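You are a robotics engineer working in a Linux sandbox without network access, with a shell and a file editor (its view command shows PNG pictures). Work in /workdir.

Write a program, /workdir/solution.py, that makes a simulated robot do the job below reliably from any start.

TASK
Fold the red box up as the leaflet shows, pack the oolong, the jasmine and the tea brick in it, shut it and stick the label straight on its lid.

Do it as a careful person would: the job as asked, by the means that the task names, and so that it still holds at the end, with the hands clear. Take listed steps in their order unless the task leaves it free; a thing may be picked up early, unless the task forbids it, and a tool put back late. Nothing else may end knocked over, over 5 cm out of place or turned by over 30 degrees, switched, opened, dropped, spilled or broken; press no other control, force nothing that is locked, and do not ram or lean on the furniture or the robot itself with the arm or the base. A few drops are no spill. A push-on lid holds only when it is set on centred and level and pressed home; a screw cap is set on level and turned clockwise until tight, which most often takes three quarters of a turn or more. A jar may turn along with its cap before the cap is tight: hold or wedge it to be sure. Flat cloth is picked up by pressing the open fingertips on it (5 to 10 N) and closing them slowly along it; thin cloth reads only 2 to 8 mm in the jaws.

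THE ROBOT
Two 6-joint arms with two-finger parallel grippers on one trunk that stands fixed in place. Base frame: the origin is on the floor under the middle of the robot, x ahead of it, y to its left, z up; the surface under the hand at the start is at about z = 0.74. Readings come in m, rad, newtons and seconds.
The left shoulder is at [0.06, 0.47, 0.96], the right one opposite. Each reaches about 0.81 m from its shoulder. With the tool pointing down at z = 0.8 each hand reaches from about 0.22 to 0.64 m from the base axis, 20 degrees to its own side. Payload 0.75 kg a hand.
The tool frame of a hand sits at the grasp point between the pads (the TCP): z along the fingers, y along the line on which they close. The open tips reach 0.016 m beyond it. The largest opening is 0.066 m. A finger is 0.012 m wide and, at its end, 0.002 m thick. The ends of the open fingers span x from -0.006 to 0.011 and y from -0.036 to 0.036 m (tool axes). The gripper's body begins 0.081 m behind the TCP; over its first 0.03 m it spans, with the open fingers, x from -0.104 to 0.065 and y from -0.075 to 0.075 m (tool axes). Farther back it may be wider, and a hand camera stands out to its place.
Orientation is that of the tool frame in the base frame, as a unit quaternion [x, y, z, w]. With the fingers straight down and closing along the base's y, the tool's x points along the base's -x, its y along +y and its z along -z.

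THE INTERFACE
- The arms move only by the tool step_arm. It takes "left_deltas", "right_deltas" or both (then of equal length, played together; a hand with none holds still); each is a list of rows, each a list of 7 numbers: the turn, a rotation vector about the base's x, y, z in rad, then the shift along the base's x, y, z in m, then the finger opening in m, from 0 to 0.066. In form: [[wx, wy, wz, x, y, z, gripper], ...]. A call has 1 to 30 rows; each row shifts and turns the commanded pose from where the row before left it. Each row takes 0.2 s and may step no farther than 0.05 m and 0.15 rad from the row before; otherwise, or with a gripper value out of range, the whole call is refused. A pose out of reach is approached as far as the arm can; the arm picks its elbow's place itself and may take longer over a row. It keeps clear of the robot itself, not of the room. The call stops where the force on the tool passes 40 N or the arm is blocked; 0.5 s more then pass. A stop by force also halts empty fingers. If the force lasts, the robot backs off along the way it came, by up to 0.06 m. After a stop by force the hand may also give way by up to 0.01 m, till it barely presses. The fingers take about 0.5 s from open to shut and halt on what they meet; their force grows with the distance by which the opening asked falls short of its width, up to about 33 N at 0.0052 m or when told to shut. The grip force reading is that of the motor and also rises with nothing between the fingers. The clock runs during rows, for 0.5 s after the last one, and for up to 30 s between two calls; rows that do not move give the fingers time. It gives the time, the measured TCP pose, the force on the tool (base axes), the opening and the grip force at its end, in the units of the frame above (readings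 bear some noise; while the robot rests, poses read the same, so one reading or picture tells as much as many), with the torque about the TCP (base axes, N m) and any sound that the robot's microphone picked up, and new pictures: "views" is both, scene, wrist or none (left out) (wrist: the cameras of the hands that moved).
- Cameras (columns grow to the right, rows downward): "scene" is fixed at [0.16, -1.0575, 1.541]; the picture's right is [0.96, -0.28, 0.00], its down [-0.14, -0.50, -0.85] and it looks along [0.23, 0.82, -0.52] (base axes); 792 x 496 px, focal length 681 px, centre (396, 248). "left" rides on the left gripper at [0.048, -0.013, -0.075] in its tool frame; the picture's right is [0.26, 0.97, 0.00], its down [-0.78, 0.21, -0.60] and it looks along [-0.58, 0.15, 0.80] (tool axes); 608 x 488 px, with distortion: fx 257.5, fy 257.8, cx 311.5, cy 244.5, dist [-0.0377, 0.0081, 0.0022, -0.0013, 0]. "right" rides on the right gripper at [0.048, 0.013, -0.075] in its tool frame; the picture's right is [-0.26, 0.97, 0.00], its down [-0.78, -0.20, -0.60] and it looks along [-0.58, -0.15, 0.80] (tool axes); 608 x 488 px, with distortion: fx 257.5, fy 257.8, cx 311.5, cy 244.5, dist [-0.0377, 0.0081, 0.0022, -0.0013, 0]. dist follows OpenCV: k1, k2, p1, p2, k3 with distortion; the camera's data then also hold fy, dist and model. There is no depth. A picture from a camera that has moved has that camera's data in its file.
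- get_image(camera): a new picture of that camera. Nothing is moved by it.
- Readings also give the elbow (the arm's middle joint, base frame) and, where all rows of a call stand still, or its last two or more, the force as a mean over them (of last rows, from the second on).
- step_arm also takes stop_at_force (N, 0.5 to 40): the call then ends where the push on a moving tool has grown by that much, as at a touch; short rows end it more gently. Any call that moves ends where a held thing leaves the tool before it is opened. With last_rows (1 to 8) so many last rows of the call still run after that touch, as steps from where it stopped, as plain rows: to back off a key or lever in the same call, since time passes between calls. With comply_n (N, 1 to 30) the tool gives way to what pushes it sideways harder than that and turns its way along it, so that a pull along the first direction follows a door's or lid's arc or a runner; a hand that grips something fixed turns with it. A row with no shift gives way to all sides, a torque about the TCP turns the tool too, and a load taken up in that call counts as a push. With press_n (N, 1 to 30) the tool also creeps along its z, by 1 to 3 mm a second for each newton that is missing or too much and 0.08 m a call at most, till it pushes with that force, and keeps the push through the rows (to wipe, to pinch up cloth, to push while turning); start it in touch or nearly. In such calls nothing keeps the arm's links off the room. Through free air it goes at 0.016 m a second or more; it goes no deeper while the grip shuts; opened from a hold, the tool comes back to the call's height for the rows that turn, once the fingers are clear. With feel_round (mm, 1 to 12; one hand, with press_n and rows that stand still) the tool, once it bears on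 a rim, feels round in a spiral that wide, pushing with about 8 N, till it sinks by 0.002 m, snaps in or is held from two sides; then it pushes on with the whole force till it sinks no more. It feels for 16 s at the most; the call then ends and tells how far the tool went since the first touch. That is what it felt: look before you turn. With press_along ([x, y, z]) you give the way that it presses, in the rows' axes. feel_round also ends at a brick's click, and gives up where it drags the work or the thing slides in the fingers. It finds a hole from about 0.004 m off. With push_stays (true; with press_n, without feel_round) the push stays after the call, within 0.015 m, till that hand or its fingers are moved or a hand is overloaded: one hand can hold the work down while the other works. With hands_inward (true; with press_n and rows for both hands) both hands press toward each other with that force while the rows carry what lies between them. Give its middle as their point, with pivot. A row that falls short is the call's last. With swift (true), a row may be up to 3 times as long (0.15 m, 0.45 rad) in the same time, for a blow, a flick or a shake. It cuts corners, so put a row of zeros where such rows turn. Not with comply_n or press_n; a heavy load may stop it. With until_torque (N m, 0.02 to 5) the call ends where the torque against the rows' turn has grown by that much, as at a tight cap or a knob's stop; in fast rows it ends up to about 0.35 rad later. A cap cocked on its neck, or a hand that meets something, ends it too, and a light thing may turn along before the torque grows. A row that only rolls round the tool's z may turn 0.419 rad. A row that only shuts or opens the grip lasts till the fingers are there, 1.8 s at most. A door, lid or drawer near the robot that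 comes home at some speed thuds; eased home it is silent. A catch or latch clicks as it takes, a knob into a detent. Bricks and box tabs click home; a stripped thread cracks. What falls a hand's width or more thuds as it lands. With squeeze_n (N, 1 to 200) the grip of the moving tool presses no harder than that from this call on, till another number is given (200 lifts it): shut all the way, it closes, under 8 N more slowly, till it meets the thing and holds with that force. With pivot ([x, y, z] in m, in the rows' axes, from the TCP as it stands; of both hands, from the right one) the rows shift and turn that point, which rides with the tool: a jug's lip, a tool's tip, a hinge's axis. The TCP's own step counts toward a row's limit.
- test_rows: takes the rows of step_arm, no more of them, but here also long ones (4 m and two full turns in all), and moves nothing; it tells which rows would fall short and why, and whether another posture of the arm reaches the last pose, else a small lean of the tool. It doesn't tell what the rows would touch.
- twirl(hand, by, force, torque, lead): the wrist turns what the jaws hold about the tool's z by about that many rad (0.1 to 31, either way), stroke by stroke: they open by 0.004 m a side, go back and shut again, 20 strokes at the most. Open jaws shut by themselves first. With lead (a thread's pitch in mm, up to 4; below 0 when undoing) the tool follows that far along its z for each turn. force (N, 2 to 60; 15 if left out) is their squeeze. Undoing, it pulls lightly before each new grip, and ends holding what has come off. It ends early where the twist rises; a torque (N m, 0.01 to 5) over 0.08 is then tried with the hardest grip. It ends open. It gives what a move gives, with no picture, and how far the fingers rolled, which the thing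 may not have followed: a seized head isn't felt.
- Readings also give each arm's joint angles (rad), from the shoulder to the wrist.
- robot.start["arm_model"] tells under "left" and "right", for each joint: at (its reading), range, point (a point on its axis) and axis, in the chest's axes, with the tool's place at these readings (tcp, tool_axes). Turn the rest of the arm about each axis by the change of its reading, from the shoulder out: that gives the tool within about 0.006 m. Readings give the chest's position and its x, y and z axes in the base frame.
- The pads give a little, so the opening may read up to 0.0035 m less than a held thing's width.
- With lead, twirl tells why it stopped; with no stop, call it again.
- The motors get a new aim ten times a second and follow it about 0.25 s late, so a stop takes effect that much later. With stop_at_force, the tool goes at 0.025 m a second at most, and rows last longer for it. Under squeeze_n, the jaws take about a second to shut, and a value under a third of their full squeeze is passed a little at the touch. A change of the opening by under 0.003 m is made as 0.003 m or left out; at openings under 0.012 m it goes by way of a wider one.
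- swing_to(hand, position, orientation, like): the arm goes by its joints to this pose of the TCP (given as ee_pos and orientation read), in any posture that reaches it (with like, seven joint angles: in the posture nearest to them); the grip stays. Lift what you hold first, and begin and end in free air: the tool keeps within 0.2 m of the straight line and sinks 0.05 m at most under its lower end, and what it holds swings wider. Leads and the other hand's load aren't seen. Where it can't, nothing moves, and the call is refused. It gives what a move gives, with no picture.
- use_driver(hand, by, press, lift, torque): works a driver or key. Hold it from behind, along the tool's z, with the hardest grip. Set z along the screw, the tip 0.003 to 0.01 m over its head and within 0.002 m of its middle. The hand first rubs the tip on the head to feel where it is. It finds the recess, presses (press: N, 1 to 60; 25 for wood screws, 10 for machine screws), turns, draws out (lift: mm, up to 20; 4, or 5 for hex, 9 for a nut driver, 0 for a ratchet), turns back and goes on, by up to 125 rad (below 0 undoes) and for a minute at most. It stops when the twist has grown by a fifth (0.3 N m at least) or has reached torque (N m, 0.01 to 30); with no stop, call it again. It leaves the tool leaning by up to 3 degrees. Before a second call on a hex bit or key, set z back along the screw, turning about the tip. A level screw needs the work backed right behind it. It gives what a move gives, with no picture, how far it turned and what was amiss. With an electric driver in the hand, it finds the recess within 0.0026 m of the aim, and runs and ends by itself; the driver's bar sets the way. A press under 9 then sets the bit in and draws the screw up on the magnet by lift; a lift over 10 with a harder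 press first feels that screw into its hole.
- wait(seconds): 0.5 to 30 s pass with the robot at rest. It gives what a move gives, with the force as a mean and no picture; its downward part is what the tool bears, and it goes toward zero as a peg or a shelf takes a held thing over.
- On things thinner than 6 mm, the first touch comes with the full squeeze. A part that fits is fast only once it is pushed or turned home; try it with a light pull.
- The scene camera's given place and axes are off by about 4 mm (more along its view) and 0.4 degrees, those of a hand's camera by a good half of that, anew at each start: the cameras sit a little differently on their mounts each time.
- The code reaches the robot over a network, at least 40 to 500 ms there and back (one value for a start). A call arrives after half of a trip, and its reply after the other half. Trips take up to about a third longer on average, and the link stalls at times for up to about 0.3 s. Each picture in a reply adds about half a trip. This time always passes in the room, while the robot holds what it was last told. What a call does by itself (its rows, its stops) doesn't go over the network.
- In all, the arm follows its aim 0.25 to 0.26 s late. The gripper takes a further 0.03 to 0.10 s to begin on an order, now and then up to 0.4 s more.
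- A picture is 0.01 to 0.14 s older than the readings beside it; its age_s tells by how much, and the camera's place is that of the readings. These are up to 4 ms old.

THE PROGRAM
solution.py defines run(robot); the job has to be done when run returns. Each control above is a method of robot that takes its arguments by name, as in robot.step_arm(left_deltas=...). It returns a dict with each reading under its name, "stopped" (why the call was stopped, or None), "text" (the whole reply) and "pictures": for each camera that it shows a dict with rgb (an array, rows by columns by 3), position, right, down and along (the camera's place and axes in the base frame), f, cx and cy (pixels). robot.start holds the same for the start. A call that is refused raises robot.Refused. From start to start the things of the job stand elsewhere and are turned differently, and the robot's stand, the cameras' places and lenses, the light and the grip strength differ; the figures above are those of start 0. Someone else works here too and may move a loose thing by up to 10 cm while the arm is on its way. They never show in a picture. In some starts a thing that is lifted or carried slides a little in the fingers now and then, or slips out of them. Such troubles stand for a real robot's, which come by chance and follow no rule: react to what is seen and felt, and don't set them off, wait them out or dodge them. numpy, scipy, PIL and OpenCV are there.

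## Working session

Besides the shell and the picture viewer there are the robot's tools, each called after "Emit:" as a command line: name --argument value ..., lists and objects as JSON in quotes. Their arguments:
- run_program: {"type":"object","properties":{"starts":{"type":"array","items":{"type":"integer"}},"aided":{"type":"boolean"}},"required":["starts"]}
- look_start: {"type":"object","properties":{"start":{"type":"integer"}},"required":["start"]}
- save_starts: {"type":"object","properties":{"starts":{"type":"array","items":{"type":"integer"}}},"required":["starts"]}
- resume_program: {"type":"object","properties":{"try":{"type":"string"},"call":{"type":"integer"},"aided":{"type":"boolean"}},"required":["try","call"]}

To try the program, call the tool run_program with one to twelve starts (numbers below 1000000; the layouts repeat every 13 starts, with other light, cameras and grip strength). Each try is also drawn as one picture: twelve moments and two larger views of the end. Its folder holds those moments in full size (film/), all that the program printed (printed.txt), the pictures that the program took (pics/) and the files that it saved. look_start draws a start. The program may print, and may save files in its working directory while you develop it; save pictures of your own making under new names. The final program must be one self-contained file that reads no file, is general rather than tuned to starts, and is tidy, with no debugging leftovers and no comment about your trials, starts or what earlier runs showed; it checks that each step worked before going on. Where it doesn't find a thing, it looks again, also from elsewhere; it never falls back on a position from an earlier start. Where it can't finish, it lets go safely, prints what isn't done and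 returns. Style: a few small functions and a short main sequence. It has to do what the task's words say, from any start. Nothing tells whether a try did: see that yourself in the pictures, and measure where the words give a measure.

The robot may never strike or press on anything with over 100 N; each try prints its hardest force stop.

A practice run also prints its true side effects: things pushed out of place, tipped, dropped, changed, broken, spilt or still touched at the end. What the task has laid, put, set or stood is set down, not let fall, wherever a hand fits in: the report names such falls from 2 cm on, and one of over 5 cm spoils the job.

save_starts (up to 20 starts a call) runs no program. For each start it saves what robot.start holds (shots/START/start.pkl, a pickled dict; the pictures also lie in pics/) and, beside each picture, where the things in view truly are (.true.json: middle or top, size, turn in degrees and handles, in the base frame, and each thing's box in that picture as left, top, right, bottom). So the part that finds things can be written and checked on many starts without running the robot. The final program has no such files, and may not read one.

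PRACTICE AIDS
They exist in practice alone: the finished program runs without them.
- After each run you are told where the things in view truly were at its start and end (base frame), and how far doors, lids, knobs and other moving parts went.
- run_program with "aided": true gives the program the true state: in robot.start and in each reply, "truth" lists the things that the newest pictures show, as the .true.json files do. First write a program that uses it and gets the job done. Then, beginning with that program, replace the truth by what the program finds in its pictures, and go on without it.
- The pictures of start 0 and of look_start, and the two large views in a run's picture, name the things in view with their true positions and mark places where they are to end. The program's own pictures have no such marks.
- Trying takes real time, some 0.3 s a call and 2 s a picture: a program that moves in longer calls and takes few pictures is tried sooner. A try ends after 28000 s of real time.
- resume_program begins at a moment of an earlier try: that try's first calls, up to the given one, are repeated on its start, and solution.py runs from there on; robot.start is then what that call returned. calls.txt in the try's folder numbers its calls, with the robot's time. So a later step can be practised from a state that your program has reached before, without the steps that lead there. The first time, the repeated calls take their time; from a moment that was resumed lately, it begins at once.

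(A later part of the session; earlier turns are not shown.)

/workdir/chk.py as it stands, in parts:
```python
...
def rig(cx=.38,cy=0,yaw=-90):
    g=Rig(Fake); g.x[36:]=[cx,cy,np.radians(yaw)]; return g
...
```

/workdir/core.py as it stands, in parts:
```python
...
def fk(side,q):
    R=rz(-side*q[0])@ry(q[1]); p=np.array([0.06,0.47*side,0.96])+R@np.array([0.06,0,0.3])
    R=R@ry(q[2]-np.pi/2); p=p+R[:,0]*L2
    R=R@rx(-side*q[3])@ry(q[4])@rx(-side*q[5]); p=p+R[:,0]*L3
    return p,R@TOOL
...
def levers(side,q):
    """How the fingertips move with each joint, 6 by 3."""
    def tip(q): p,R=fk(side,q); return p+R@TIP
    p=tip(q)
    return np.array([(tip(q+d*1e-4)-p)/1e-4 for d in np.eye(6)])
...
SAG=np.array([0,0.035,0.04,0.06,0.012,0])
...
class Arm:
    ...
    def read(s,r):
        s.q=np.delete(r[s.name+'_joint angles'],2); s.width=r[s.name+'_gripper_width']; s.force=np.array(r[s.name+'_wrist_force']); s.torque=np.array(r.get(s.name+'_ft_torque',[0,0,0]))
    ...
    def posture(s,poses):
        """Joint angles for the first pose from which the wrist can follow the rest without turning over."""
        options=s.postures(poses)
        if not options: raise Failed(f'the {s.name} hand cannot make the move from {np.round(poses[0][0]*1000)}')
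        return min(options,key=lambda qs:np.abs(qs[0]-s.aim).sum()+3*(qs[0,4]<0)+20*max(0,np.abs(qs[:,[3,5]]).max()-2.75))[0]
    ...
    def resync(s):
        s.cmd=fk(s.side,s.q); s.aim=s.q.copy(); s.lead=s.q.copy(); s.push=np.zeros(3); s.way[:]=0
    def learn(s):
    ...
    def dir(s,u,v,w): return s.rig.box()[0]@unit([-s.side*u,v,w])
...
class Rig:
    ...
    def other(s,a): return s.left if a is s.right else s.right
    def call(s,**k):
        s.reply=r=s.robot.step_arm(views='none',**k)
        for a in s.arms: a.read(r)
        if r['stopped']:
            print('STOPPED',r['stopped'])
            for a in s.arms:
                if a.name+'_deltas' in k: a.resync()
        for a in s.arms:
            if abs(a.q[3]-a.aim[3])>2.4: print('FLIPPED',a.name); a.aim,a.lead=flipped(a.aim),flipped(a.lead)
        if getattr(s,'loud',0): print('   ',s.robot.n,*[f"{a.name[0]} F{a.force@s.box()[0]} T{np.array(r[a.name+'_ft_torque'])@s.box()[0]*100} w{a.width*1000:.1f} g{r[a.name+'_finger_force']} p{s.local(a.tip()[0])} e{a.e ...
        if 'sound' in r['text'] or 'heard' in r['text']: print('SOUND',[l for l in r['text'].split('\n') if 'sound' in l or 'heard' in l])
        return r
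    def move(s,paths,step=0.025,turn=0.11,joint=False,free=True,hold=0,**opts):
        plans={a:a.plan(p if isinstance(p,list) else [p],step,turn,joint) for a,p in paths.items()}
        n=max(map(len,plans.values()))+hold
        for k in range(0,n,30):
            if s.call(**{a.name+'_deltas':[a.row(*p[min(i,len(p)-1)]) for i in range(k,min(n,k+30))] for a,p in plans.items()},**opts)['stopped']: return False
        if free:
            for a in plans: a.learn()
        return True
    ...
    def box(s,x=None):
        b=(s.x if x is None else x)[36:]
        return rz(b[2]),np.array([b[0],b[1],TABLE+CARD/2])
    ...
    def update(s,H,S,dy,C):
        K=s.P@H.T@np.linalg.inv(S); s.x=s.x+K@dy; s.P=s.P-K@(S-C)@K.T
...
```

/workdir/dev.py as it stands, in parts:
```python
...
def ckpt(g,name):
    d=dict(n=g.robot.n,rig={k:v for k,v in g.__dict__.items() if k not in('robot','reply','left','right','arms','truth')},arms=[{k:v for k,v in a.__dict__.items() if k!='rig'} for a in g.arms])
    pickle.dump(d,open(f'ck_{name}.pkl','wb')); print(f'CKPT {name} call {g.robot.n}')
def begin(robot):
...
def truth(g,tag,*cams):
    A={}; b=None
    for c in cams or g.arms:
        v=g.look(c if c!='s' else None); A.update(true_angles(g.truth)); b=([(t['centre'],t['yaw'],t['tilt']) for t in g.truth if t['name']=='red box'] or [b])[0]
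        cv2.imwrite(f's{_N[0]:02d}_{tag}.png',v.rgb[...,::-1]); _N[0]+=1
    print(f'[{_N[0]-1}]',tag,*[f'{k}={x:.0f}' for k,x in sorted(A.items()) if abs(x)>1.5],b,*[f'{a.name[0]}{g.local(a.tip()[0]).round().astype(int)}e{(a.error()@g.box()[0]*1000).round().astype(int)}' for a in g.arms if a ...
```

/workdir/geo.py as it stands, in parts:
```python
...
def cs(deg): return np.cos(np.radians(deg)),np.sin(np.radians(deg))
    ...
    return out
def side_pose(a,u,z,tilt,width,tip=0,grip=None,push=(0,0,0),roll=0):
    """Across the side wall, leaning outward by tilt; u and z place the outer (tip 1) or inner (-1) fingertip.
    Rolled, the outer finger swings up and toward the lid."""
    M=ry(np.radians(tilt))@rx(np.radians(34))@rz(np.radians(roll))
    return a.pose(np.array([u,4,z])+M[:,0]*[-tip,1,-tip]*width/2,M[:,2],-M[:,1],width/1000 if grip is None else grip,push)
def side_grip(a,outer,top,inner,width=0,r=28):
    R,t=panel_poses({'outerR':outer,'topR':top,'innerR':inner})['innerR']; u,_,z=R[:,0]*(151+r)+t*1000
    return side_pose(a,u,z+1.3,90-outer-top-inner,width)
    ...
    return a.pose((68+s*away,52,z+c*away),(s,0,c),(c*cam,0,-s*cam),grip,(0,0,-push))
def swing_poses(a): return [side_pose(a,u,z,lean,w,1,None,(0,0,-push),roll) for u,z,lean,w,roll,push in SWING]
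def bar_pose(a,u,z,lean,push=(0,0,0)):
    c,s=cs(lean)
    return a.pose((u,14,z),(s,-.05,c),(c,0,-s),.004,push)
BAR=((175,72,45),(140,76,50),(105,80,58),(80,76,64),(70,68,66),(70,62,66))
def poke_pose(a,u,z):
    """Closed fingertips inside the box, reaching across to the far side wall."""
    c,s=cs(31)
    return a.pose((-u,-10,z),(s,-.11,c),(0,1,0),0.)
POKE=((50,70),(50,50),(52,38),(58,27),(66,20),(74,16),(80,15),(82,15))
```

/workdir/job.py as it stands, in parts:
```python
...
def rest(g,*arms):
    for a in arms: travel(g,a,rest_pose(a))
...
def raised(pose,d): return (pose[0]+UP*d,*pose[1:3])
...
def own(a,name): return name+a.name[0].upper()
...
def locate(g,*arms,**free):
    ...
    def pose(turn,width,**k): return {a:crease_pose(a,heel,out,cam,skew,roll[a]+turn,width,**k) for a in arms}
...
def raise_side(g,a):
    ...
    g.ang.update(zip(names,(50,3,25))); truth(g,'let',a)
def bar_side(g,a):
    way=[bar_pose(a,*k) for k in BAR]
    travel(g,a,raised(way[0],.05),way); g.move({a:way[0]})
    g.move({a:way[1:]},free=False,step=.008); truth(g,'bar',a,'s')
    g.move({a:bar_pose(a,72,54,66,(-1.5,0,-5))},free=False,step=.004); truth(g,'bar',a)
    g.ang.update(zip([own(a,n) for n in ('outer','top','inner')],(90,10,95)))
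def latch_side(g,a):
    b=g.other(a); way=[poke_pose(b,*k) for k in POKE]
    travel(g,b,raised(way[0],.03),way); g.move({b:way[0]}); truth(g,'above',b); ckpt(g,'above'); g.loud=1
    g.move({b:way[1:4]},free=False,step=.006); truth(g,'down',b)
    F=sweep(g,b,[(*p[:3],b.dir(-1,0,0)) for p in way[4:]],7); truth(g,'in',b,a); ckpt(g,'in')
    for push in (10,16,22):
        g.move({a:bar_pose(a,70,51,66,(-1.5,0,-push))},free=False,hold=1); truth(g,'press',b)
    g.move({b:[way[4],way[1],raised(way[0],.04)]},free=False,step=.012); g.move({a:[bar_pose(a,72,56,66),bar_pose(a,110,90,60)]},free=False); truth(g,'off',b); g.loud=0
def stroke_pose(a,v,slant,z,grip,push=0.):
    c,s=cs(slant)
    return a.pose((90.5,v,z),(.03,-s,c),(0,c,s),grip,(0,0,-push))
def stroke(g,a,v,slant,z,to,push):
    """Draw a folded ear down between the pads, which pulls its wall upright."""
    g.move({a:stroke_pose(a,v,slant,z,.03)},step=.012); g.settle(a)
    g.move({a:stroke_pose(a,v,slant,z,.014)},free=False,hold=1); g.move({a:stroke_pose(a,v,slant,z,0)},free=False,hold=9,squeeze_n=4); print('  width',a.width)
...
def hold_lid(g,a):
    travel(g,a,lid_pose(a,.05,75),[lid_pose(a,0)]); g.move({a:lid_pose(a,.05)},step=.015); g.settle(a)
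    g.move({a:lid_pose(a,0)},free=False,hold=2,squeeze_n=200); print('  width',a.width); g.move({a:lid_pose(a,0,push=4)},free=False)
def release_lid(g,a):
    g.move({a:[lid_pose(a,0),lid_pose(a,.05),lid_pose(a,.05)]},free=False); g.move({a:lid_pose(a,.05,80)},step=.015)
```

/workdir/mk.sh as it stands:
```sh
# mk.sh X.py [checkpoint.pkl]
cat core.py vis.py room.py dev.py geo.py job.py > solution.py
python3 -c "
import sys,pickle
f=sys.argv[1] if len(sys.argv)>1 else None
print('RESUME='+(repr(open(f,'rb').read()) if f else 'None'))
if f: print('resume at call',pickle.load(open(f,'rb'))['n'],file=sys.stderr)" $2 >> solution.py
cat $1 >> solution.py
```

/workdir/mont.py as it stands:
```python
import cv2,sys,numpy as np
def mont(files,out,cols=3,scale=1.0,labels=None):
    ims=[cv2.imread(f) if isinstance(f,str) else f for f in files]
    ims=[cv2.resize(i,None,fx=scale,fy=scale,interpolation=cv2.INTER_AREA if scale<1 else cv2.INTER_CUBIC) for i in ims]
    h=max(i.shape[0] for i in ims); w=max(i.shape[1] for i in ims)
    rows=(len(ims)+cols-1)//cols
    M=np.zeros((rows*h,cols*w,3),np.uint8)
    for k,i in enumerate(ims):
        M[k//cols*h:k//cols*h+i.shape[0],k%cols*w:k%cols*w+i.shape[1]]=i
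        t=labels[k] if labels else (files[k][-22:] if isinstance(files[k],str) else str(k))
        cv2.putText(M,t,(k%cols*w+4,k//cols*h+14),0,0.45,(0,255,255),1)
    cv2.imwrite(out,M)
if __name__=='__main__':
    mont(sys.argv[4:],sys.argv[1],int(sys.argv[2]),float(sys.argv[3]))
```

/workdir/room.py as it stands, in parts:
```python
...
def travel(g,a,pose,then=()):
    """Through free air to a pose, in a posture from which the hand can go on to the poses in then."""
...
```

Emit:
resume_program --try "042_start7" --call 309 --aided true

```text
start 7: the program ran to its end; ended at 633 s after 16 calls; force stops 0; side effects: none; picture: runs/043_start7/film.png
truly, at the start (base frame, m): red box middle [0.358, -0.025, 0.741], turned -88.0 degrees; oolong middle [0.382, 0.275, 0.758], turned -54.0 degrees; red box inside top [0.362, -0.025, 0.743], turned -88.0 degrees; jasmine middle [0.301, 0.354, 0.758], turned 36.0 degrees; tea brick middle [0.54, 0.345, 0.751], turned 130.0 degrees; label middle [0.579, -0.317, 0.815], turned -82.0 degrees; red box front wall middle [0.281, -0.029, 0.741], turned to 0.0 degrees (shut 90.0, open 0.0); red box right outer wall middle [0.363, -0.144, 0.741], turned to -0.0 degrees (shut 90.0, open 0.0); red box right front ear middle [0.287, -0.141, 0.741], turned to -0.0 degrees (shut 90.0, open 0.0); red box back wall middle [0.435, -0.022, 0.741], turned to -0.0 degrees (shut 90.0, open 0.0); red box right wall top middle [0.364, -0.173, 0.741], turned to -0.0 degrees (shut 90.0, open 0.0); red box right back ear middle [0.438, -0.134, 0.741], turned to 0.0 degrees (shut 90.0, open 0.0); red box right inner wall middle [0.365, -0.201, 0.741], turned to 0.0 degrees (shut 90.0, open 0.0); red box left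 outer wall middle [0.353, 0.094, 0.741], turned to -0.0 degrees (shut 90.0, open 0.0); red box left front ear middle [0.278, 0.084, 0.741], turned to -0.0 degrees (shut 90.0, open 0.0); red box lid middle [0.51, -0.019, 0.741], turned to -0.0 degrees (shut 90.0, open 0.0)
truly, at the end (base frame, m): red box middle [0.37, 0.015, 0.741], turned -84.0 degrees; oolong middle [0.406, 0.418, 0.758], turned -53.0 degrees; red box inside top [0.374, 0.015, 0.743], turned -84.0 degrees; jasmine middle [0.301, 0.354, 0.758], turned 36.0 degrees; tea brick middle [0.54, 0.345, 0.751], turned 130.0 degrees; label middle [0.579, -0.317, 0.815], turned -82.0 degrees; red box right inner wall middle [0.382, -0.092, 0.801], turned to 77.2 degrees (shut 90.0, open 0.0); red box right lid wing middle [0.44, -0.078, 0.843], turned to 0.7 degrees (shut 90.0, open 0.0); red box right wall top middle [0.384, -0.111, 0.784], turned to 17.4 degrees (shut 90.0, open 0.0); red box lid middle [0.43, 0.021, 0.842], turned to 0.1 degrees (shut 90.0, open 0.0); red box right back ear middle [0.411, -0.073, 0.767], turned to 85.9 degrees (shut 90.0, open 0.0); red box right outer wall middle [0.382, -0.094, 0.761], turned to 50.5 degrees (shut 90.0, open 0.0); red box right front ear middle [0.349, -0.078, 0.767], turned to 88.8 degrees (shut 90.0, open 0.0); red box tuck flap middle [0.436, 0.022, 0.914], turned to -0.0 degrees (shut 90.0, open 0.0); red box front wall middle [0.317, 0.01, 0.767], turned to 85.9 degrees (shut 90.0, open 0.0); red box back wall middle [0.424, 0.021, 0.767], turned to 85.0 degrees (shut 90.0, open 0.0)
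truly, parts that move: red box front wall turns from 90 (shut) to 0 (open) degrees: 0 at the start, 0 to 85.9 on the way, 85.9 at the end; red box right outer wall turns from 90 (shut) to 0 (open) degrees: -0 at the start, -0 to 90.6 on the way, 50.5 at the end; red box right front ear turns from 90 (shut) to 0 (open) degrees: -0 at the start, -0 to 90.1 on the way, 88.8 at the end; red box back wall turns from 90 (shut) to 0 (open) degrees: -0 at the start, -0 to 89.6 on the way, 85 at the end; red box right wall top turns from 90 (shut) to 0 (open) degrees: -0 at the start, -0 to 38.5 on the way, 17.4 at the end; red box right back ear turns from 90 (shut) to 0 (open) degrees: 0 at the start, 0 to 90 on the way, 85.9 at the end; red box right inner wall turns from 90 (shut) to 0 (open) degrees: 0 at the start, 0 to 138.6 on the way, 77.2 at the end; red box left outer wall turns from 90 (shut) to 0 (open) degrees: -0 at the start, -0 to 0.1 on the way, 0.1 at the end
4  0.3]
[0] in back=86 bearR=90 fearR=90 front=86 innerR=134 outerR=90 topR=23 ([0.375, 0.016, 0.741], -88.0, 0) l[ 89 -16  18]e[ 9 -6  3] r[64 11 54]e[-2 -3 -1]
    313 l F[-16.   -6.3   5.3] T[ -7.1 -17.4   9. ] w0.0 g25.8 p[ 92.9 -21.1  17.7] e[ 10.9 -11.1   2.7] r[-0.9 -1.  -0.1] r F[11.3 -2.4  9. ] T[ 8.7  5.4 26. ] w3.2 g0.1 p[63.9 12.3 54.1] e[-1.1 -1.7 -0.9] r[ 0.6 -0.3  0.1]
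[1] in back=86 bearR=90 fearR=90 front=86 innerR=133 outerR=90 topR=26 ([0.373, 0.014, 0.741], -87.0, 0) l[ 93 -21  18]e[ 11 -11   3] r[64 12 54]e[-1 -2 -1]
CKPT in call 314
    315 l F[-12.   -5.5   5. ] T[-23.8  15.8  -2. ] w0.0 g25.5 p[ 94.1 -21.7  18.4] e[ 12.1 -11.7   3.4] r[-0.9 -1.1 -0.1] r F[11.3 -4.7 15.3] T[-27.4  85.7 -29. ] w3.0 g0.1 p[63.2 13.  54. ] e[-0.8 -1.   2. ] r[ 0.7 -0.7  0.3]
[2] press back=86 bearR=90 fearR=90 front=86 innerR=133 outerR=90 topR=28 ([0.373, 0.014, 0.741], -86.0, 0) l[ 94 -22  18]e[ 12 -12   3] r[63 13 54]e[-1 -1  2]
    317 l F[-12.6  -5.3   4.9] T[-11.2   3.4   9. ] w0.0 g25.6 p[ 94.3 -21.5  17.9] e[ 12.3 -11.5   2.9] r[-0.9 -1.1 -0.1] r F[-1.9  6.4 17.8] T[-35.8 114.3 -36. ] w3.1 g0.2 p[63.3 12.6 53.4] e[-0.7 -1.4  1.4] r[ 0.8 -0.9  0.6]
[3] press back=86 bearR=90 fearR=90 front=86 innerR=132 outerR=90 topR=29 wingR=2 ([0.372, 0.014, 0.741], -86.0, 0) l[ 94 -21  18]e[ 12 -11   3] r[63 13 53]e[-1 -1  1]
    319 l F[-7.9  0.7 -0.1] T[-16.3   6.2  -3. ] w0.0 g25.3 p[102.5 -29.7  20.7] e[ 20.5 -19.7   5.7] r[-1.3 -2.1 -0.3] r F[15.3 -0.7 15.9] T[-14.3   5.3 -12. ] w3.0 g0.1 p[61.9 10.2 52.9] e[-2.1 -3.8  0.9] r[ 1.7 -1.3  1.3]
[4] press back=86 bearR=90 fearR=90 front=86 innerR=129 outerR=91 topR=38 wingR=5 ([0.365, 0.012, 0.741], -82.0, 0) l[103 -30  21]e[ 21 -20   6] r[62 10 53]e[-2 -4  1]
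    321 l F[ 7.3  5.4 -5.2] T[-6.1  1.7 -4. ] w0.0 g26.4 p[ 74.  -11.2  14.2] e[-0.  -1.2 -1.8] r[-0.1  0.1  0. ] r F[-3.3  5.6  1.4] T[ 11.7 -52.5 -11. ] w3.3 g0.0 p[64.8 14.6 53.8] e[ 0.8  0.6 -0.2] r[ 1.3 -1.1  0.7]
[5] back back=85 bearR=89 fearR=89 front=86 innerR=103 outerR=85 topR=28 ([0.372, 0.015, 0.741], -83.0, 0) l[ 74 -11  14]e[ 0 -1 -2] r[65 15 54]e[1 1 0]
    323 l F[-0.3 -0.6 -5. ] T[ 14.8 -16.3  16. ] w0.0 g25.7 p[ 50.4  -7.1 110.5] e[0.4 2.9 0.5] r[ 0.3 -0.1  0.4]
    324 r F[-5.2  6.3 -6.3] T[-5.  19.8 11. ] w3.3 g0.1 p[109.4  14.6  88.3] e[-0.6  0.6 -1.7] r[-0.3  0.2 -0.7]
[6] off back=85 bearR=86 fearR=89 front=86 innerR=77 outerR=50 ([0.37, 0.015, 0.741], -84.0, 0) l[ 51  -6 112]e[1 4 2] r[109  15  88]e[-1  1 -2]
CKPT off call 325
```

```bash
cd /workdir && r=runs/043_start7; head -3 $r/printed.txt | cut -c1-330; ls $r/film; python3 mont.py v/a.png 2 0.9 $r/s00*.png $r/s03*.png
```

```text
    310 l F[-9.2 -7.3  5.8] T[-25.3   4.7  -8. ] w0.0 g25.9 p[67.5 -9.4 21.9] e[1.5 0.6 1.9] r[ 0.  -0.2 -0.1]
    311 l F[-11.7  -8.    4.5] T[ 23.8 -14.8  11. ] w0.0 g25.9 p[ 88.6 -16.2  18. ] e[ 8.6 -6.2  3. ] r[-0.4 -0.7 -0.1] r F[ 6.1 -4.7  6.1] T[-3.4  8.8  2. ] w3.1 g0.0 p[63.9 11.2 54.5] e[-2.1 -2.8 -0.5] r[ 0.3 -0.4  0.3]
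[0] in back=86 bearR=90 fearR=90 front=86 innerR=134 outerR=90 topR=23 ([0.375, 0.016, 0.741], -88.0, 0) l[ 89 -16  18]e[ 9 -6  3] r[64 11 54]e[-2 -3 -1]
00_591s.png
01_591s.png
02_591s.png
03_622s.png
04_622s.png
05_622s.png
06_622s.png
07_622s.png
08_622s.png
09_633s.png
10_633s.png
11_633s.png
```

View /workdir/v/a.png

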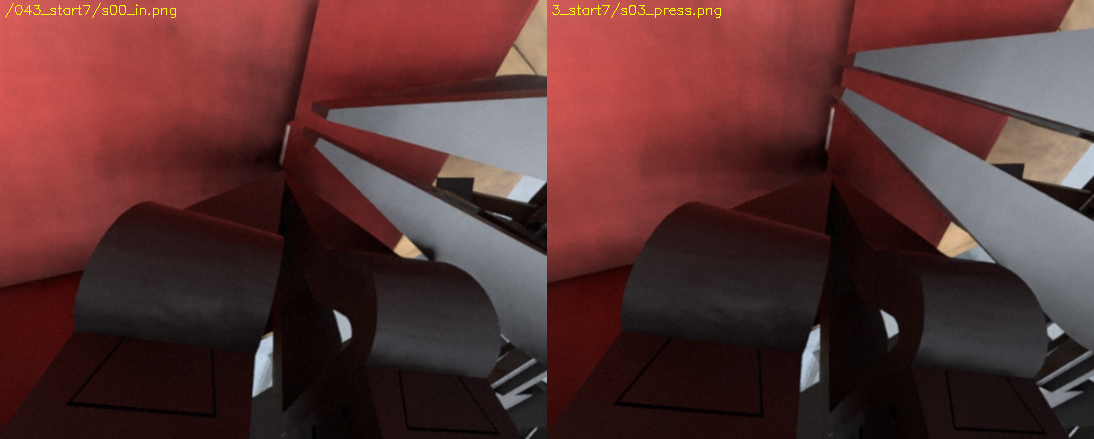

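```bash
cd /workdir && cat > e.py <<'E'
def run(robot):
    g=begin(robot); L,R=g.arms; a,b=R,L; g.loud=1
    way=[poke_pose(b,*k) for k in POKE]; out=b.dir(-1,0,0)
    g.move({b:way[1:5]},free=False,step=.006)
    g.move({a:bar_pose(a,71,52,66,(-1.5,0,-6))},free=False,hold=1)
    g.move({b:[way[5],(*way[6][:3],out*1)],a:bar_pose(a,68,52,66,(-2,0,-6))},free=False,step=.003,hold=1); truth(g,'in',b)
    g.move({b:(*poke_pose(b,85,15)[:3],out*2.5),a:bar_pose(a,67,52,66,(-2.5,0,-6))},free=False,step=.003,hold=1); truth(g,'in',b); ckpt(g,'in')
    for push,side in ((6,4),(10,4),(12,6)):
        g.move({a:bar_pose(a,66,51,66,(-side+1,0,-push)),b:(*poke_pose(b,85,15)[:3],out*side)},free=False,hold=1); truth(g,'press',b)
    g.move({b:way[5],a:bar_pose(a,66,52,66,(0,0,-6))},free=False); truth(g,'back',b)
    g.move({b:[way[4],way[1],raised(way[0],.04)]},free=False,step=.012); g.move({a:[bar_pose(a,66,60,66),bar_pose(a,110,90,60)]},free=False); truth(g,'off',b); ckpt(g,'off')
E
sh mk.sh e.py runs/042_start7/ck_above.pkl
```

```text
resume at call 309
```

Emit:
resume_program --try "042_start7" --call 309 --aided true

```text
start 7: the program ran to its end; ended at 634 s after 17 calls; force stops 0; side effects: none; picture: runs/044_start7/film.png
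truly, at the start (base frame, m): red box middle [0.358, -0.025, 0.741], turned -88.0 degrees; oolong middle [0.382, 0.275, 0.758], turned -54.0 degrees; red box inside top [0.362, -0.025, 0.743], turned -88.0 degrees; jasmine middle [0.301, 0.354, 0.758], turned 36.0 degrees; tea brick middle [0.54, 0.345, 0.751], turned 130.0 degrees; label middle [0.579, -0.317, 0.815], turned -82.0 degrees; red box front wall middle [0.281, -0.029, 0.741], turned to 0.0 degrees (shut 90.0, open 0.0); red box right outer wall middle [0.363, -0.144, 0.741], turned to -0.0 degrees (shut 90.0, open 0.0); red box right front ear middle [0.287, -0.141, 0.741], turned to -0.0 degrees (shut 90.0, open 0.0); red box back wall middle [0.435, -0.022, 0.741], turned to -0.0 degrees (shut 90.0, open 0.0); red box right wall top middle [0.364, -0.173, 0.741], turned to -0.0 degrees (shut 90.0, open 0.0); red box right back ear middle [0.438, -0.134, 0.741], turned to 0.0 degrees (shut 90.0, open 0.0); red box right inner wall middle [0.365, -0.201, 0.741], turned to 0.0 degrees (shut 90.0, open 0.0); red box left outer wall middle [0.353, 0.094, 0.741], turned to -0.0 degrees (shut 90.0, open 0.0); red box left front ear middle [0.278, 0.084, 0.741], turned to -0.0 degrees (shut 90.0, open 0.0); red box lid middle [0.51, -0.019, 0.741], turned to -0.0 degrees (shut 90.0, open 0.0)
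truly, at the end (base frame, m): red box middle [0.376, 0.03, 0.742], turned -91.0 degrees; oolong middle [0.406, 0.418, 0.758], turned -53.0 degrees; red box inside top [0.38, 0.03, 0.743], turned -91.0 degrees; jasmine middle [0.301, 0.354, 0.758], turned 36.0 degrees; tea brick middle [0.54, 0.345, 0.751], turned 130.0 degrees; label middle [0.579, -0.317, 0.815], turned -82.0 degrees; red box right lid wing middle [0.429, -0.071, 0.843], turned to -1.2 degrees (shut 90.0, open 0.0); red box right wall top middle [0.375, -0.06, 0.792], turned to 93.2 degrees (shut 90.0, open 0.0); red box right outer wall middle [0.375, -0.064, 0.767], turned to 89.4 degrees (shut 90.0, open 0.0); red box lid middle [0.43, 0.029, 0.842], turned to 0.9 degrees (shut 90.0, open 0.0); red box right back ear middle [0.405, -0.061, 0.766], turned to 89.4 degrees (shut 90.0, open 0.0); red box right inner wall middle [0.376, -0.056, 0.767], turned to 86.0 degrees (shut 90.0, open 0.0); red box tuck flap middle [0.431, 0.029, 0.914], turned to -0.0 degrees (shut 90.0, open 0.0); red box front wall middle [0.324, 0.03, 0.767], turned to 88.5 degrees (shut 90.0, open 0.0); red box back wall middle [0.429, 0.029, 0.767], turned to 88.5 degrees (shut 90.0, open 0.0); red box left front ear middle [0.348, 0.121, 0.766], turned to 88.0 degrees (shut 90.0, open 0.0)
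truly, parts that move: red box front wall turns from 90 (shut) to 0 (open) degrees: 0 at the start, 0 to 88.5 on the way, 88.5 at the end; red box right outer wall turns from 90 (shut) to 0 (open) degrees: -0 at the start, -0 to 90.5 on the way, 89.4 at the end; red box right front ear turns from 90 (shut) to 0 (open) degrees: -0 at the start, -0 to -0 on the way, -0 at the end; red box back wall turns from 90 (shut) to 0 (open) degrees: -0 at the start, -0 to 88.5 on the way, 88.5 at the end; red box right wall top turns from 90 (shut) to 0 (open) degrees: -0 at the start, -0 to 95.5 on the way, 93.2 at the end; red box right back ear turns from 90 (shut) to 0 (open) degrees: 0 at the start, 0 to 90 on the way, 89.4 at the end; red box right inner wall turns from 90 (shut) to 0 (open) degrees: 0 at the start, 0 to 138.6 on the way, 86 at the end; red box left outer wall turns from 90 (shut) to 0 (open) degrees: -0 at the start, -0 to -0 on the way, -0 at the end
 -0.1  6.4] r[ 0.5 -0.1  0.3]
[0] in back=86 bearR=90 fearL=88 front=86 innerR=122 outerR=90 topR=54 ([0.382, 0.034, 0.743], -93.0, 1) l[81 -9 14]e[ 1  1 -1] r[65 14 58]e[-3  0  6]
    314 l F[-24.  -10.    4.5] T[ 24.1 -79.9  44. ] w0.0 g26.4 p[ 83.2 -10.9  10.2] e[-1.8 -0.9 -4.8] r[-1.2  0.   1.3] r F[12.3 -2.6 15.4] T[-32.7  13.4  17. ] w3.3 g0.5 p[66.  14.5 54.6] e[-1.   0.5  2.6] r[ 0.5 -0.6  0.1]
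SOUND ['heard: click']
[1] in back=88 bearR=89 fearL=88 front=88 innerR=90 outerR=90 topR=90 ([0.382, 0.034, 0.746], -93.0, 3) l[ 83 -11  10]e[-2 -1 -5] r[66 15 55]e[-1  1  3]
CKPT in call 315
    316 l F[-20.   -2.1   0.5] T[-15.9 -61.9  20. ] w0.0 g25.4 p[ 84.  -10.5  10.9] e[-1.  -0.5 -4.1] r[-1.5 -0.2  1.7] r F[16.7 -3.7 19.2] T[-26.7 -26.4  14. ] w3.4 g0.6 p[66.  14.7 54.3] e[0.  0.7 3.3] r[ 0.7 -0.6  0.1]
[2] press back=88 bearR=89 fearL=88 front=88 innerR=89 outerR=90 topR=92 ([0.383, 0.033, 0.745], -93.0, 2) l[ 84 -11  11]e[-1 -1 -4] r[66 15 54]e[0 1 3]
    318 l F[-17.1  -3.3   0.3] T[-10.5 -29.6  10. ] w0.0 g25.9 p[ 86.3 -12.9  11.3] e[ 1.3 -2.9 -3.7] r[-1.3 -0.3  1.1] r F[ 5.7  3.4 24.1] T[-37.9  -3.9   4. ] w2.5 g0.0 p[66.4 13.4 53.6] e[ 0.4 -0.6  2.6] r[ 0.8 -0.9  0.6]
[3] press back=88 bearR=89 fearL=88 front=88 innerR=85 outerR=90 topR=96 ([0.381, 0.032, 0.743], -93.0, 1) l[ 86 -13  11]e[ 1 -3 -4] r[66 13 54]e[ 0 -1  3]
    320 l F[-17.4   1.2  -3.5] T[ -6.3 -13.3   2. ] w0.0 g25.9 p[ 88.3 -14.8  12. ] e[ 3.3 -4.8 -3. ] r[-1.5 -0.7  0.9] r F[ 8.3  9.6 24.3] T[-45.9  -3.3  29. ] w2.4 g0.0 p[66.3 12.3 53.8] e[ 0.3 -1.7  2.8] r[ 1.1 -1.3  0.9]
[4] press back=88 bearR=89 fearL=88 front=88 innerR=85 outerR=90 topR=95 ([0.378, 0.03, 0.741], -91.0, 0) l[ 88 -15  12]e[ 3 -5 -3] r[66 12 54]e[ 0 -2  3]
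    322 l F[ 9.8  8.3 -4.9] T[-26.4   7.7  -6. ] w0.0 g25.7 p[ 72.  -10.1  14.7] e[-2.  -0.1 -1.3] r[-0.1 -0.   0.2] r F[-1.3  0.2  3.2] T[ -1.5 -30.1  -9. ] w3.6 g0.7 p[65.8 11.2 53.8] e[-0.2 -2.8  1.8] r[ 1.1 -1.2  1. ]
[5] back back=88 bearR=89 fearL=88 front=88 innerR=86 outerR=90 topR=94 ([0.376, 0.03, 0.741], -91.0, 0) l[ 72 -10  15]e[-2  0 -1] r[66 11 54]e[ 0 -3  2]
    324 l F[-0.7 -1.1 -6.1] T[ 14.7 -14.3  13. ] w0.0 g26.2 p[ 49.5  -7.3 110.3] e[-0.5  2.7  0.3] r[0.3 0.1 0.4]
    325 r F[-5.2  6.3 -6.5] T[-8.1 22.6  9. ] w3.3 g0.2 p[109.8  14.1  88.1] e[-0.2  0.1 -1.9] r[-0.3  0.2 -0.2]
[6] off back=88 bearR=89 front=88 innerR=86 outerR=89 topR=93 ([0.376, 0.03, 0.742], -91.0, 0) l[ 51  -7 113]e[1 3 3] r[110  14  88]e[ 0  0 -2]
CKPT off call 326
```

```bash
cd /workdir
python3 - <<'E'
s=open('geo.py').read()
i=s.index('def side_pose'); j=s.index('def side_grip')
s=s[:i]+'''def side_pose(a,u,z,tilt,width,tip=0):
    """Across the side wall, leaning outward by tilt; u and z place the outer fingertip if tip is 1."""
    c,s=cs(tilt); d=-tip*width/2
    return a.pose((u+c*d,-22,z-s*d),(s,-.1,c),(.1*s,1,.1*c),width/1000)
'''+s[j:]
s='\n'.join(l for l in s.split('\n') if not l.startswith(('ROLL=','SWING=','def swing_poses')))
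i=s.index('def poke_pose')
s=s[:i]+'''def poke_pose(a,u,z,push=0.):
    """Closed fingertips inside the box, reaching across to the far side wall."""
    c,s=cs(31)
    return a.pose((-u,-10,z),(s,-.11,c),(0,1,0),0.,(-push,0,0))
POKE=((50,70),(50,50),(52,38),(58,27),(66,20))
'''
open('geo.py','w').write(s)
s=open('job.py').read()
i=s.index('def bar_side'); j=s.index('def stroke_pose')
s=s[:i]+'''def bar_side(g,a):
    way=[bar_pose(a,*k) for k in BAR]
    travel(g,a,raised(way[0],.05),way); g.move({a:way[0]})
    g.move({a:way[1:]},free=False,step=.008)
    g.move({a:bar_pose(a,72,54,66,(-1.5,0,-5))},free=False,step=.004); truth(g,'bar',a)
    g.ang.update(zip([own(a,n) for n in ('outer','top','inner')],(90,14,92)))
def latch_side(g,a):
    b=g.other(a); way=[poke_pose(b,*k) for k in POKE]
    travel(g,b,raised(way[0],.03),way); g.move({b:way},free=False,step=.007); g.clicks=0
    g.move({a:bar_pose(a,71,52,66,(-1.5,0,-6))},free=False,hold=1)
    g.move({b:[poke_pose(b,74,16),poke_pose(b,80,15,1)],a:bar_pose(a,68,52,66,(-2,0,-6))},free=False,step=.003,hold=1); truth(g,'in',b)
    for down,side in ((6,2.5),(6,4),(9,4),(3,4),(7,5),(11,5)):
        g.move({a:bar_pose(a,67,52,66,(.5-side,0,-down)),b:poke_pose(b,85,15,side)},free=False,step=.003,hold=1); truth(g,'press',b)
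        if g.clicks: break
    g.move({b:poke_pose(b,74,16),a:bar_pose(a,67,52,66,(0,0,-6))},free=False)
    g.move({b:[way[-1],way[1],raised(way[0],.04)]},free=False,step=.015); g.move({a:[bar_pose(a,67,62,66),bar_pose(a,110,90,60)]},free=False)
    g.ang.update(zip([own(a,n) for n in ('outer','top','inner')],(89.5,93,86)))
def fold_side(g,a):
    b=g.other(a); hold_lid(g,b); raise_side(g,a); bar_side(g,a); release_lid(g,b); latch_side(g,a)
'''+s[j:]
open('job.py','w').write(s)
s=open('core.py').read()
s=s.replace("s.cmd=fk(s.side,s.q); s.aim","s.cmd=fk(s.side,s.q+SAG*levers(s.side,s.q)[:,2]); s.aim")
s=s.replace("        if 'sound' in r['text']","        if 'click' in r['text']: s.clicks=getattr(s,'clicks',0)+1\n        if 'sound' in r['text']")
open('core.py','w').write(s)
E
cat > t.py <<'E'
exec(open('/workdir/chk.py').read())
g=rig(.38,.034,-93); a=g.right
q=a.posture([bar_pose(a,70,56,66)]); print((fk(-1,q+SAG*levers(-1,q)[:,2])[0]-fk(-1,q)[0])@g.box()[0]*1000)
E
python3 t.py
cat > e.py <<'E'
def run(robot):
    g=begin(robot); L,R=g.arms
    g.ang.update(outerR=89.5,topR=93,innerR=86,front=88.5,back=88.5); rest(g,L,R); locate(g,L,R,innerL=5)
    fold_side(g,L); rest(g,L,R); locate(g,L,R,lid=5); ckpt(g,'sides')
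E
sh mk.sh e.py runs/044_start7/ck_off.pkl
```

```text
[-4.5  5.3 13.4]resume at call 326
```

Emit:
resume_program --try "044_start7" --call 326 --aided true

```text
start 7: the program ran to its end; ended at 742 s after 56 calls; force stops 2, the hardest at 40 N; side effects: none; picture: runs/045_start7/film.png
truly, at the start (base frame, m): red box middle [0.358, -0.025, 0.741], turned -88.0 degrees; oolong middle [0.382, 0.275, 0.758], turned -54.0 degrees; red box inside top [0.362, -0.025, 0.743], turned -88.0 degrees; jasmine middle [0.301, 0.354, 0.758], turned 36.0 degrees; tea brick middle [0.54, 0.345, 0.751], turned 130.0 degrees; label middle [0.579, -0.317, 0.815], turned -82.0 degrees; red box front wall middle [0.281, -0.029, 0.741], turned to 0.0 degrees (shut 90.0, open 0.0); red box right outer wall middle [0.363, -0.144, 0.741], turned to -0.0 degrees (shut 90.0, open 0.0); red box right front ear middle [0.287, -0.141, 0.741], turned to -0.0 degrees (shut 90.0, open 0.0); red box back wall middle [0.435, -0.022, 0.741], turned to -0.0 degrees (shut 90.0, open 0.0); red box right wall top middle [0.364, -0.173, 0.741], turned to -0.0 degrees (shut 90.0, open 0.0); red box right back ear middle [0.438, -0.134, 0.741], turned to 0.0 degrees (shut 90.0, open 0.0); red box right inner wall middle [0.365, -0.201, 0.741], turned to 0.0 degrees (shut 90.0, open 0.0); red box left outer wall middle [0.353, 0.094, 0.741], turned to -0.0 degrees (shut 90.0, open 0.0); red box left front ear middle [0.278, 0.084, 0.741], turned to -0.0 degrees (shut 90.0, open 0.0); red box lid middle [0.51, -0.019, 0.741], turned to -0.0 degrees (shut 90.0, open 0.0)
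truly, at the end (base frame, m): red box middle [0.366, 0.05, 0.741], turned -96.0 degrees; oolong middle [0.406, 0.418, 0.758], turned -53.0 degrees; red box inside top [0.37, 0.05, 0.743], turned -96.0 degrees; jasmine middle [0.301, 0.354, 0.758], turned 36.0 degrees; tea brick middle [0.54, 0.345, 0.751], turned 130.0 degrees; label middle [0.579, -0.317, 0.815], turned -82.0 degrees; red box left inner wall middle [0.38, 0.176, 0.804], turned to 67.3 degrees (shut 90.0, open 0.0); red box left lid wing middle [0.43, 0.144, 0.843], turned to 1.3 degrees (shut 90.0, open 0.0); red box left wall top middle [0.381, 0.183, 0.779], turned to 1.4 degrees (shut 90.0, open 0.0); red box right lid wing middle [0.409, -0.055, 0.843], turned to -1.1 degrees (shut 90.0, open 0.0); red box left front ear middle [0.347, 0.144, 0.766], turned to 86.7 degrees (shut 90.0, open 0.0); red box left outer wall middle [0.379, 0.162, 0.759], turned to 43.1 degrees (shut 90.0, open 0.0); red box right wall top middle [0.357, -0.039, 0.792], turned to 92.8 degrees (shut 90.0, open 0.0); red box left back ear middle [0.406, 0.138, 0.766], turned to 87.5 degrees (shut 90.0, open 0.0); red box right outer wall middle [0.356, -0.043, 0.767], turned to 89.4 degrees (shut 90.0, open 0.0); red box right inner wall middle [0.357, -0.035, 0.767], turned to 86.4 degrees (shut 90.0, open 0.0)
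truly, parts that move: red box front wall turns from 90 (shut) to 0 (open) degrees: 0 at the start, 0 to 89.2 on the way, 89.2 at the end; red box right outer wall turns from 90 (shut) to 0 (open) degrees: -0 at the start, -0 to 90.5 on the way, 89.4 at the end; red box right front ear turns from 90 (shut) to 0 (open) degrees: -0 at the start, -0 to 89.4 on the way, 89.4 at the end; red box back wall turns from 90 (shut) to 0 (open) degrees: -0 at the start, -0 to 91 on the way, 89.8 at the end; red box right wall top turns from 90 (shut) to 0 (open) degrees: -0 at the start, -0 to 95.5 on the way, 92.8 at the end; red box right back ear turns from 90 (shut) to 0 (open) degrees: 0 at the start, 0 to 90 on the way, 89.4 at the end; red box right inner wall turns from 90 (shut) to 0 (open) degrees: 0 at the start, 0 to 138.6 on the way, 86.4 at the end; red box left outer wall turns from 90 (shut) to 0 (open) degrees: -0 at the start, -0.1 to 90.5 on the way, 43.1 at the end
] e[0. 0. 0.] r[0. 0. 0.]
[6] press back=91 bearL=89 fearL=88 front=89 innerL=113 outerL=71 topL=7 ([0.379, 0.045, 0.741], -92.0, 0) l[-71  15  52]e[0 0 0] r[-79  -5  13]e[0 0 0]
    368 l F[-11.9   6.8  21.8] T[-21.   -6.1 -26. ] w3.1 g0.0 p[-71.8  14.   51.6] e[-4.8  0.  -0.4] r[ 1.1  1.7 -0.6] r F[24.8 -1.3  0.9] T[-35.3  47.8 -24. ] w0.0 g0.1 p[-80.7  -5.5  13.4] e[ 4.3  4.5 -1.6] r[-1.4  0.5 -2.3]
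[7] press back=91 bearL=89 fearL=88 front=89 innerL=114 outerL=71 topL=7 ([0.378, 0.046, 0.742], -92.0, 0) l[-72  14  52]e[-5  0  0] r[-81  -5  13]e[ 4  5 -2]
    370 l F[-12.7  -0.9  -0.3] T[  2.1 -17.  -33. ] w3.2 g0.0 p[-66.6  12.5  54.9] e[ 0.4 -1.5  2.9] r[ 1.7  0.9 -1.1] r F[15.  -4.4  3.4] T[ 8.9 26.  -6. ] w0.0 g0.0 p[-92.4 -21.1  16.1] e[ -7.4 -11.1   1.1] r[-1.   1.2 -0.6]
[8] press back=91 bearL=88 fearL=88 front=89 innerL=112 outerL=61 topL=7 ([0.37, 0.048, 0.741], -96.0, 0) l[-67  12  55]e[ 0 -2  3] r[-92 -21  16]e[ -7 -11   1]
    372 l F[-6.7  7.2 16.3] T[-27.    8.9 -20. ] w2.4 g0.0 p[-65.7  11.   52.9] e[ 1.3 -3.   0.9] r[ 1.1  1.  -0.9] r F[ 9.9 -0.7 -1.5] T[  9.9  21.1 -17. ] w0.0 g0.2 p[-96.5 -25.5  18.5] e[-11.5 -15.5   3.5] r[-1.5  1.8 -0.2]
[9] press back=91 bearL=90 fearL=89 front=89 innerL=113 outerL=60 topL=7 ([0.367, 0.049, 0.741], -97.0, 0) l[-66  11  53]e[ 1 -3  1] r[-96 -25  19]e[-11 -15   4]
    374 l F[-3.4  9.6 21.4] T[-42.8 -34.2 -16. ] w2.0 g0.0 p[-66.   10.5  52.2] e[ 1.  -3.5  0.2] r[ 1.1  1.2 -1.1] r F[ 9.  -0.9 -1.9] T[  5.8  30.  -12. ] w0.0 g0.0 p[-96.7 -25.8  18.6] e[-11.7 -15.8   3.6] r[-1.5  1.9 -0.1]
[10] press back=91 bearL=90 fearL=89 front=89 innerL=113 outerL=60 topL=7 ([0.366, 0.049, 0.741], -97.0, 0) l[-66  10  52]e[ 1 -4  0] r[-97 -26  19]e[-12 -16   4]
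    376 l F[6.4 4.3 3.6] T[-8.2 31.  12. ] w3.5 g0.3 p[-66.4  10.3  52.9] e[ 0.6 -3.7  0.9] r[ 1.7  1.4 -1.4] r F[-14.2   7.9  -5.3] T[ -6.9 -15.    2. ] w0.0 g0.0 p[-73.2 -13.4   9.4] e[ 0.8 -3.4 -6.6] r[ 0.  -0.3  0.5]
    377 r F[-0.4 -0.2 -6.2] T[10.9 25.1 -8. ] w0.0 g0.0 p[-48.2 -10.1 105.9] e[ 1.8 -0.1 -4.1] r[-0.2 -0.1 -0.4]
    378 l F[ 4.1  7.2 -7.2] T[ -4.9 -25.   -2. ] w3.5 g0.0 p[-110.4    9.6   87.2] e[-0.4 -4.4 -2.8] r[ 0.1  0.3 -0.1]
    379 l F[-0.7 -0.1 -5.9] T[ 20.1 -17.9   7. ] w66.0 g0.0 p[-205.   -63.8  160.2] e[-0.  -3.8  0.2] r[-0.3 -0.3 -0.3]
    380 r F[-8.3  6.8 -2.3] T[13.9 23.1  1. ] w66.0 g0.0 p[207.3 -61.6 158.5] e[ 2.3 -1.6 -1.5] r[-0.3 -0.1 -0. ]
   locate 0.78 [(152, 1.0), (117, 1.0)] lid=1/nan [0. 1. 3.]
CKPT sides call 382
```

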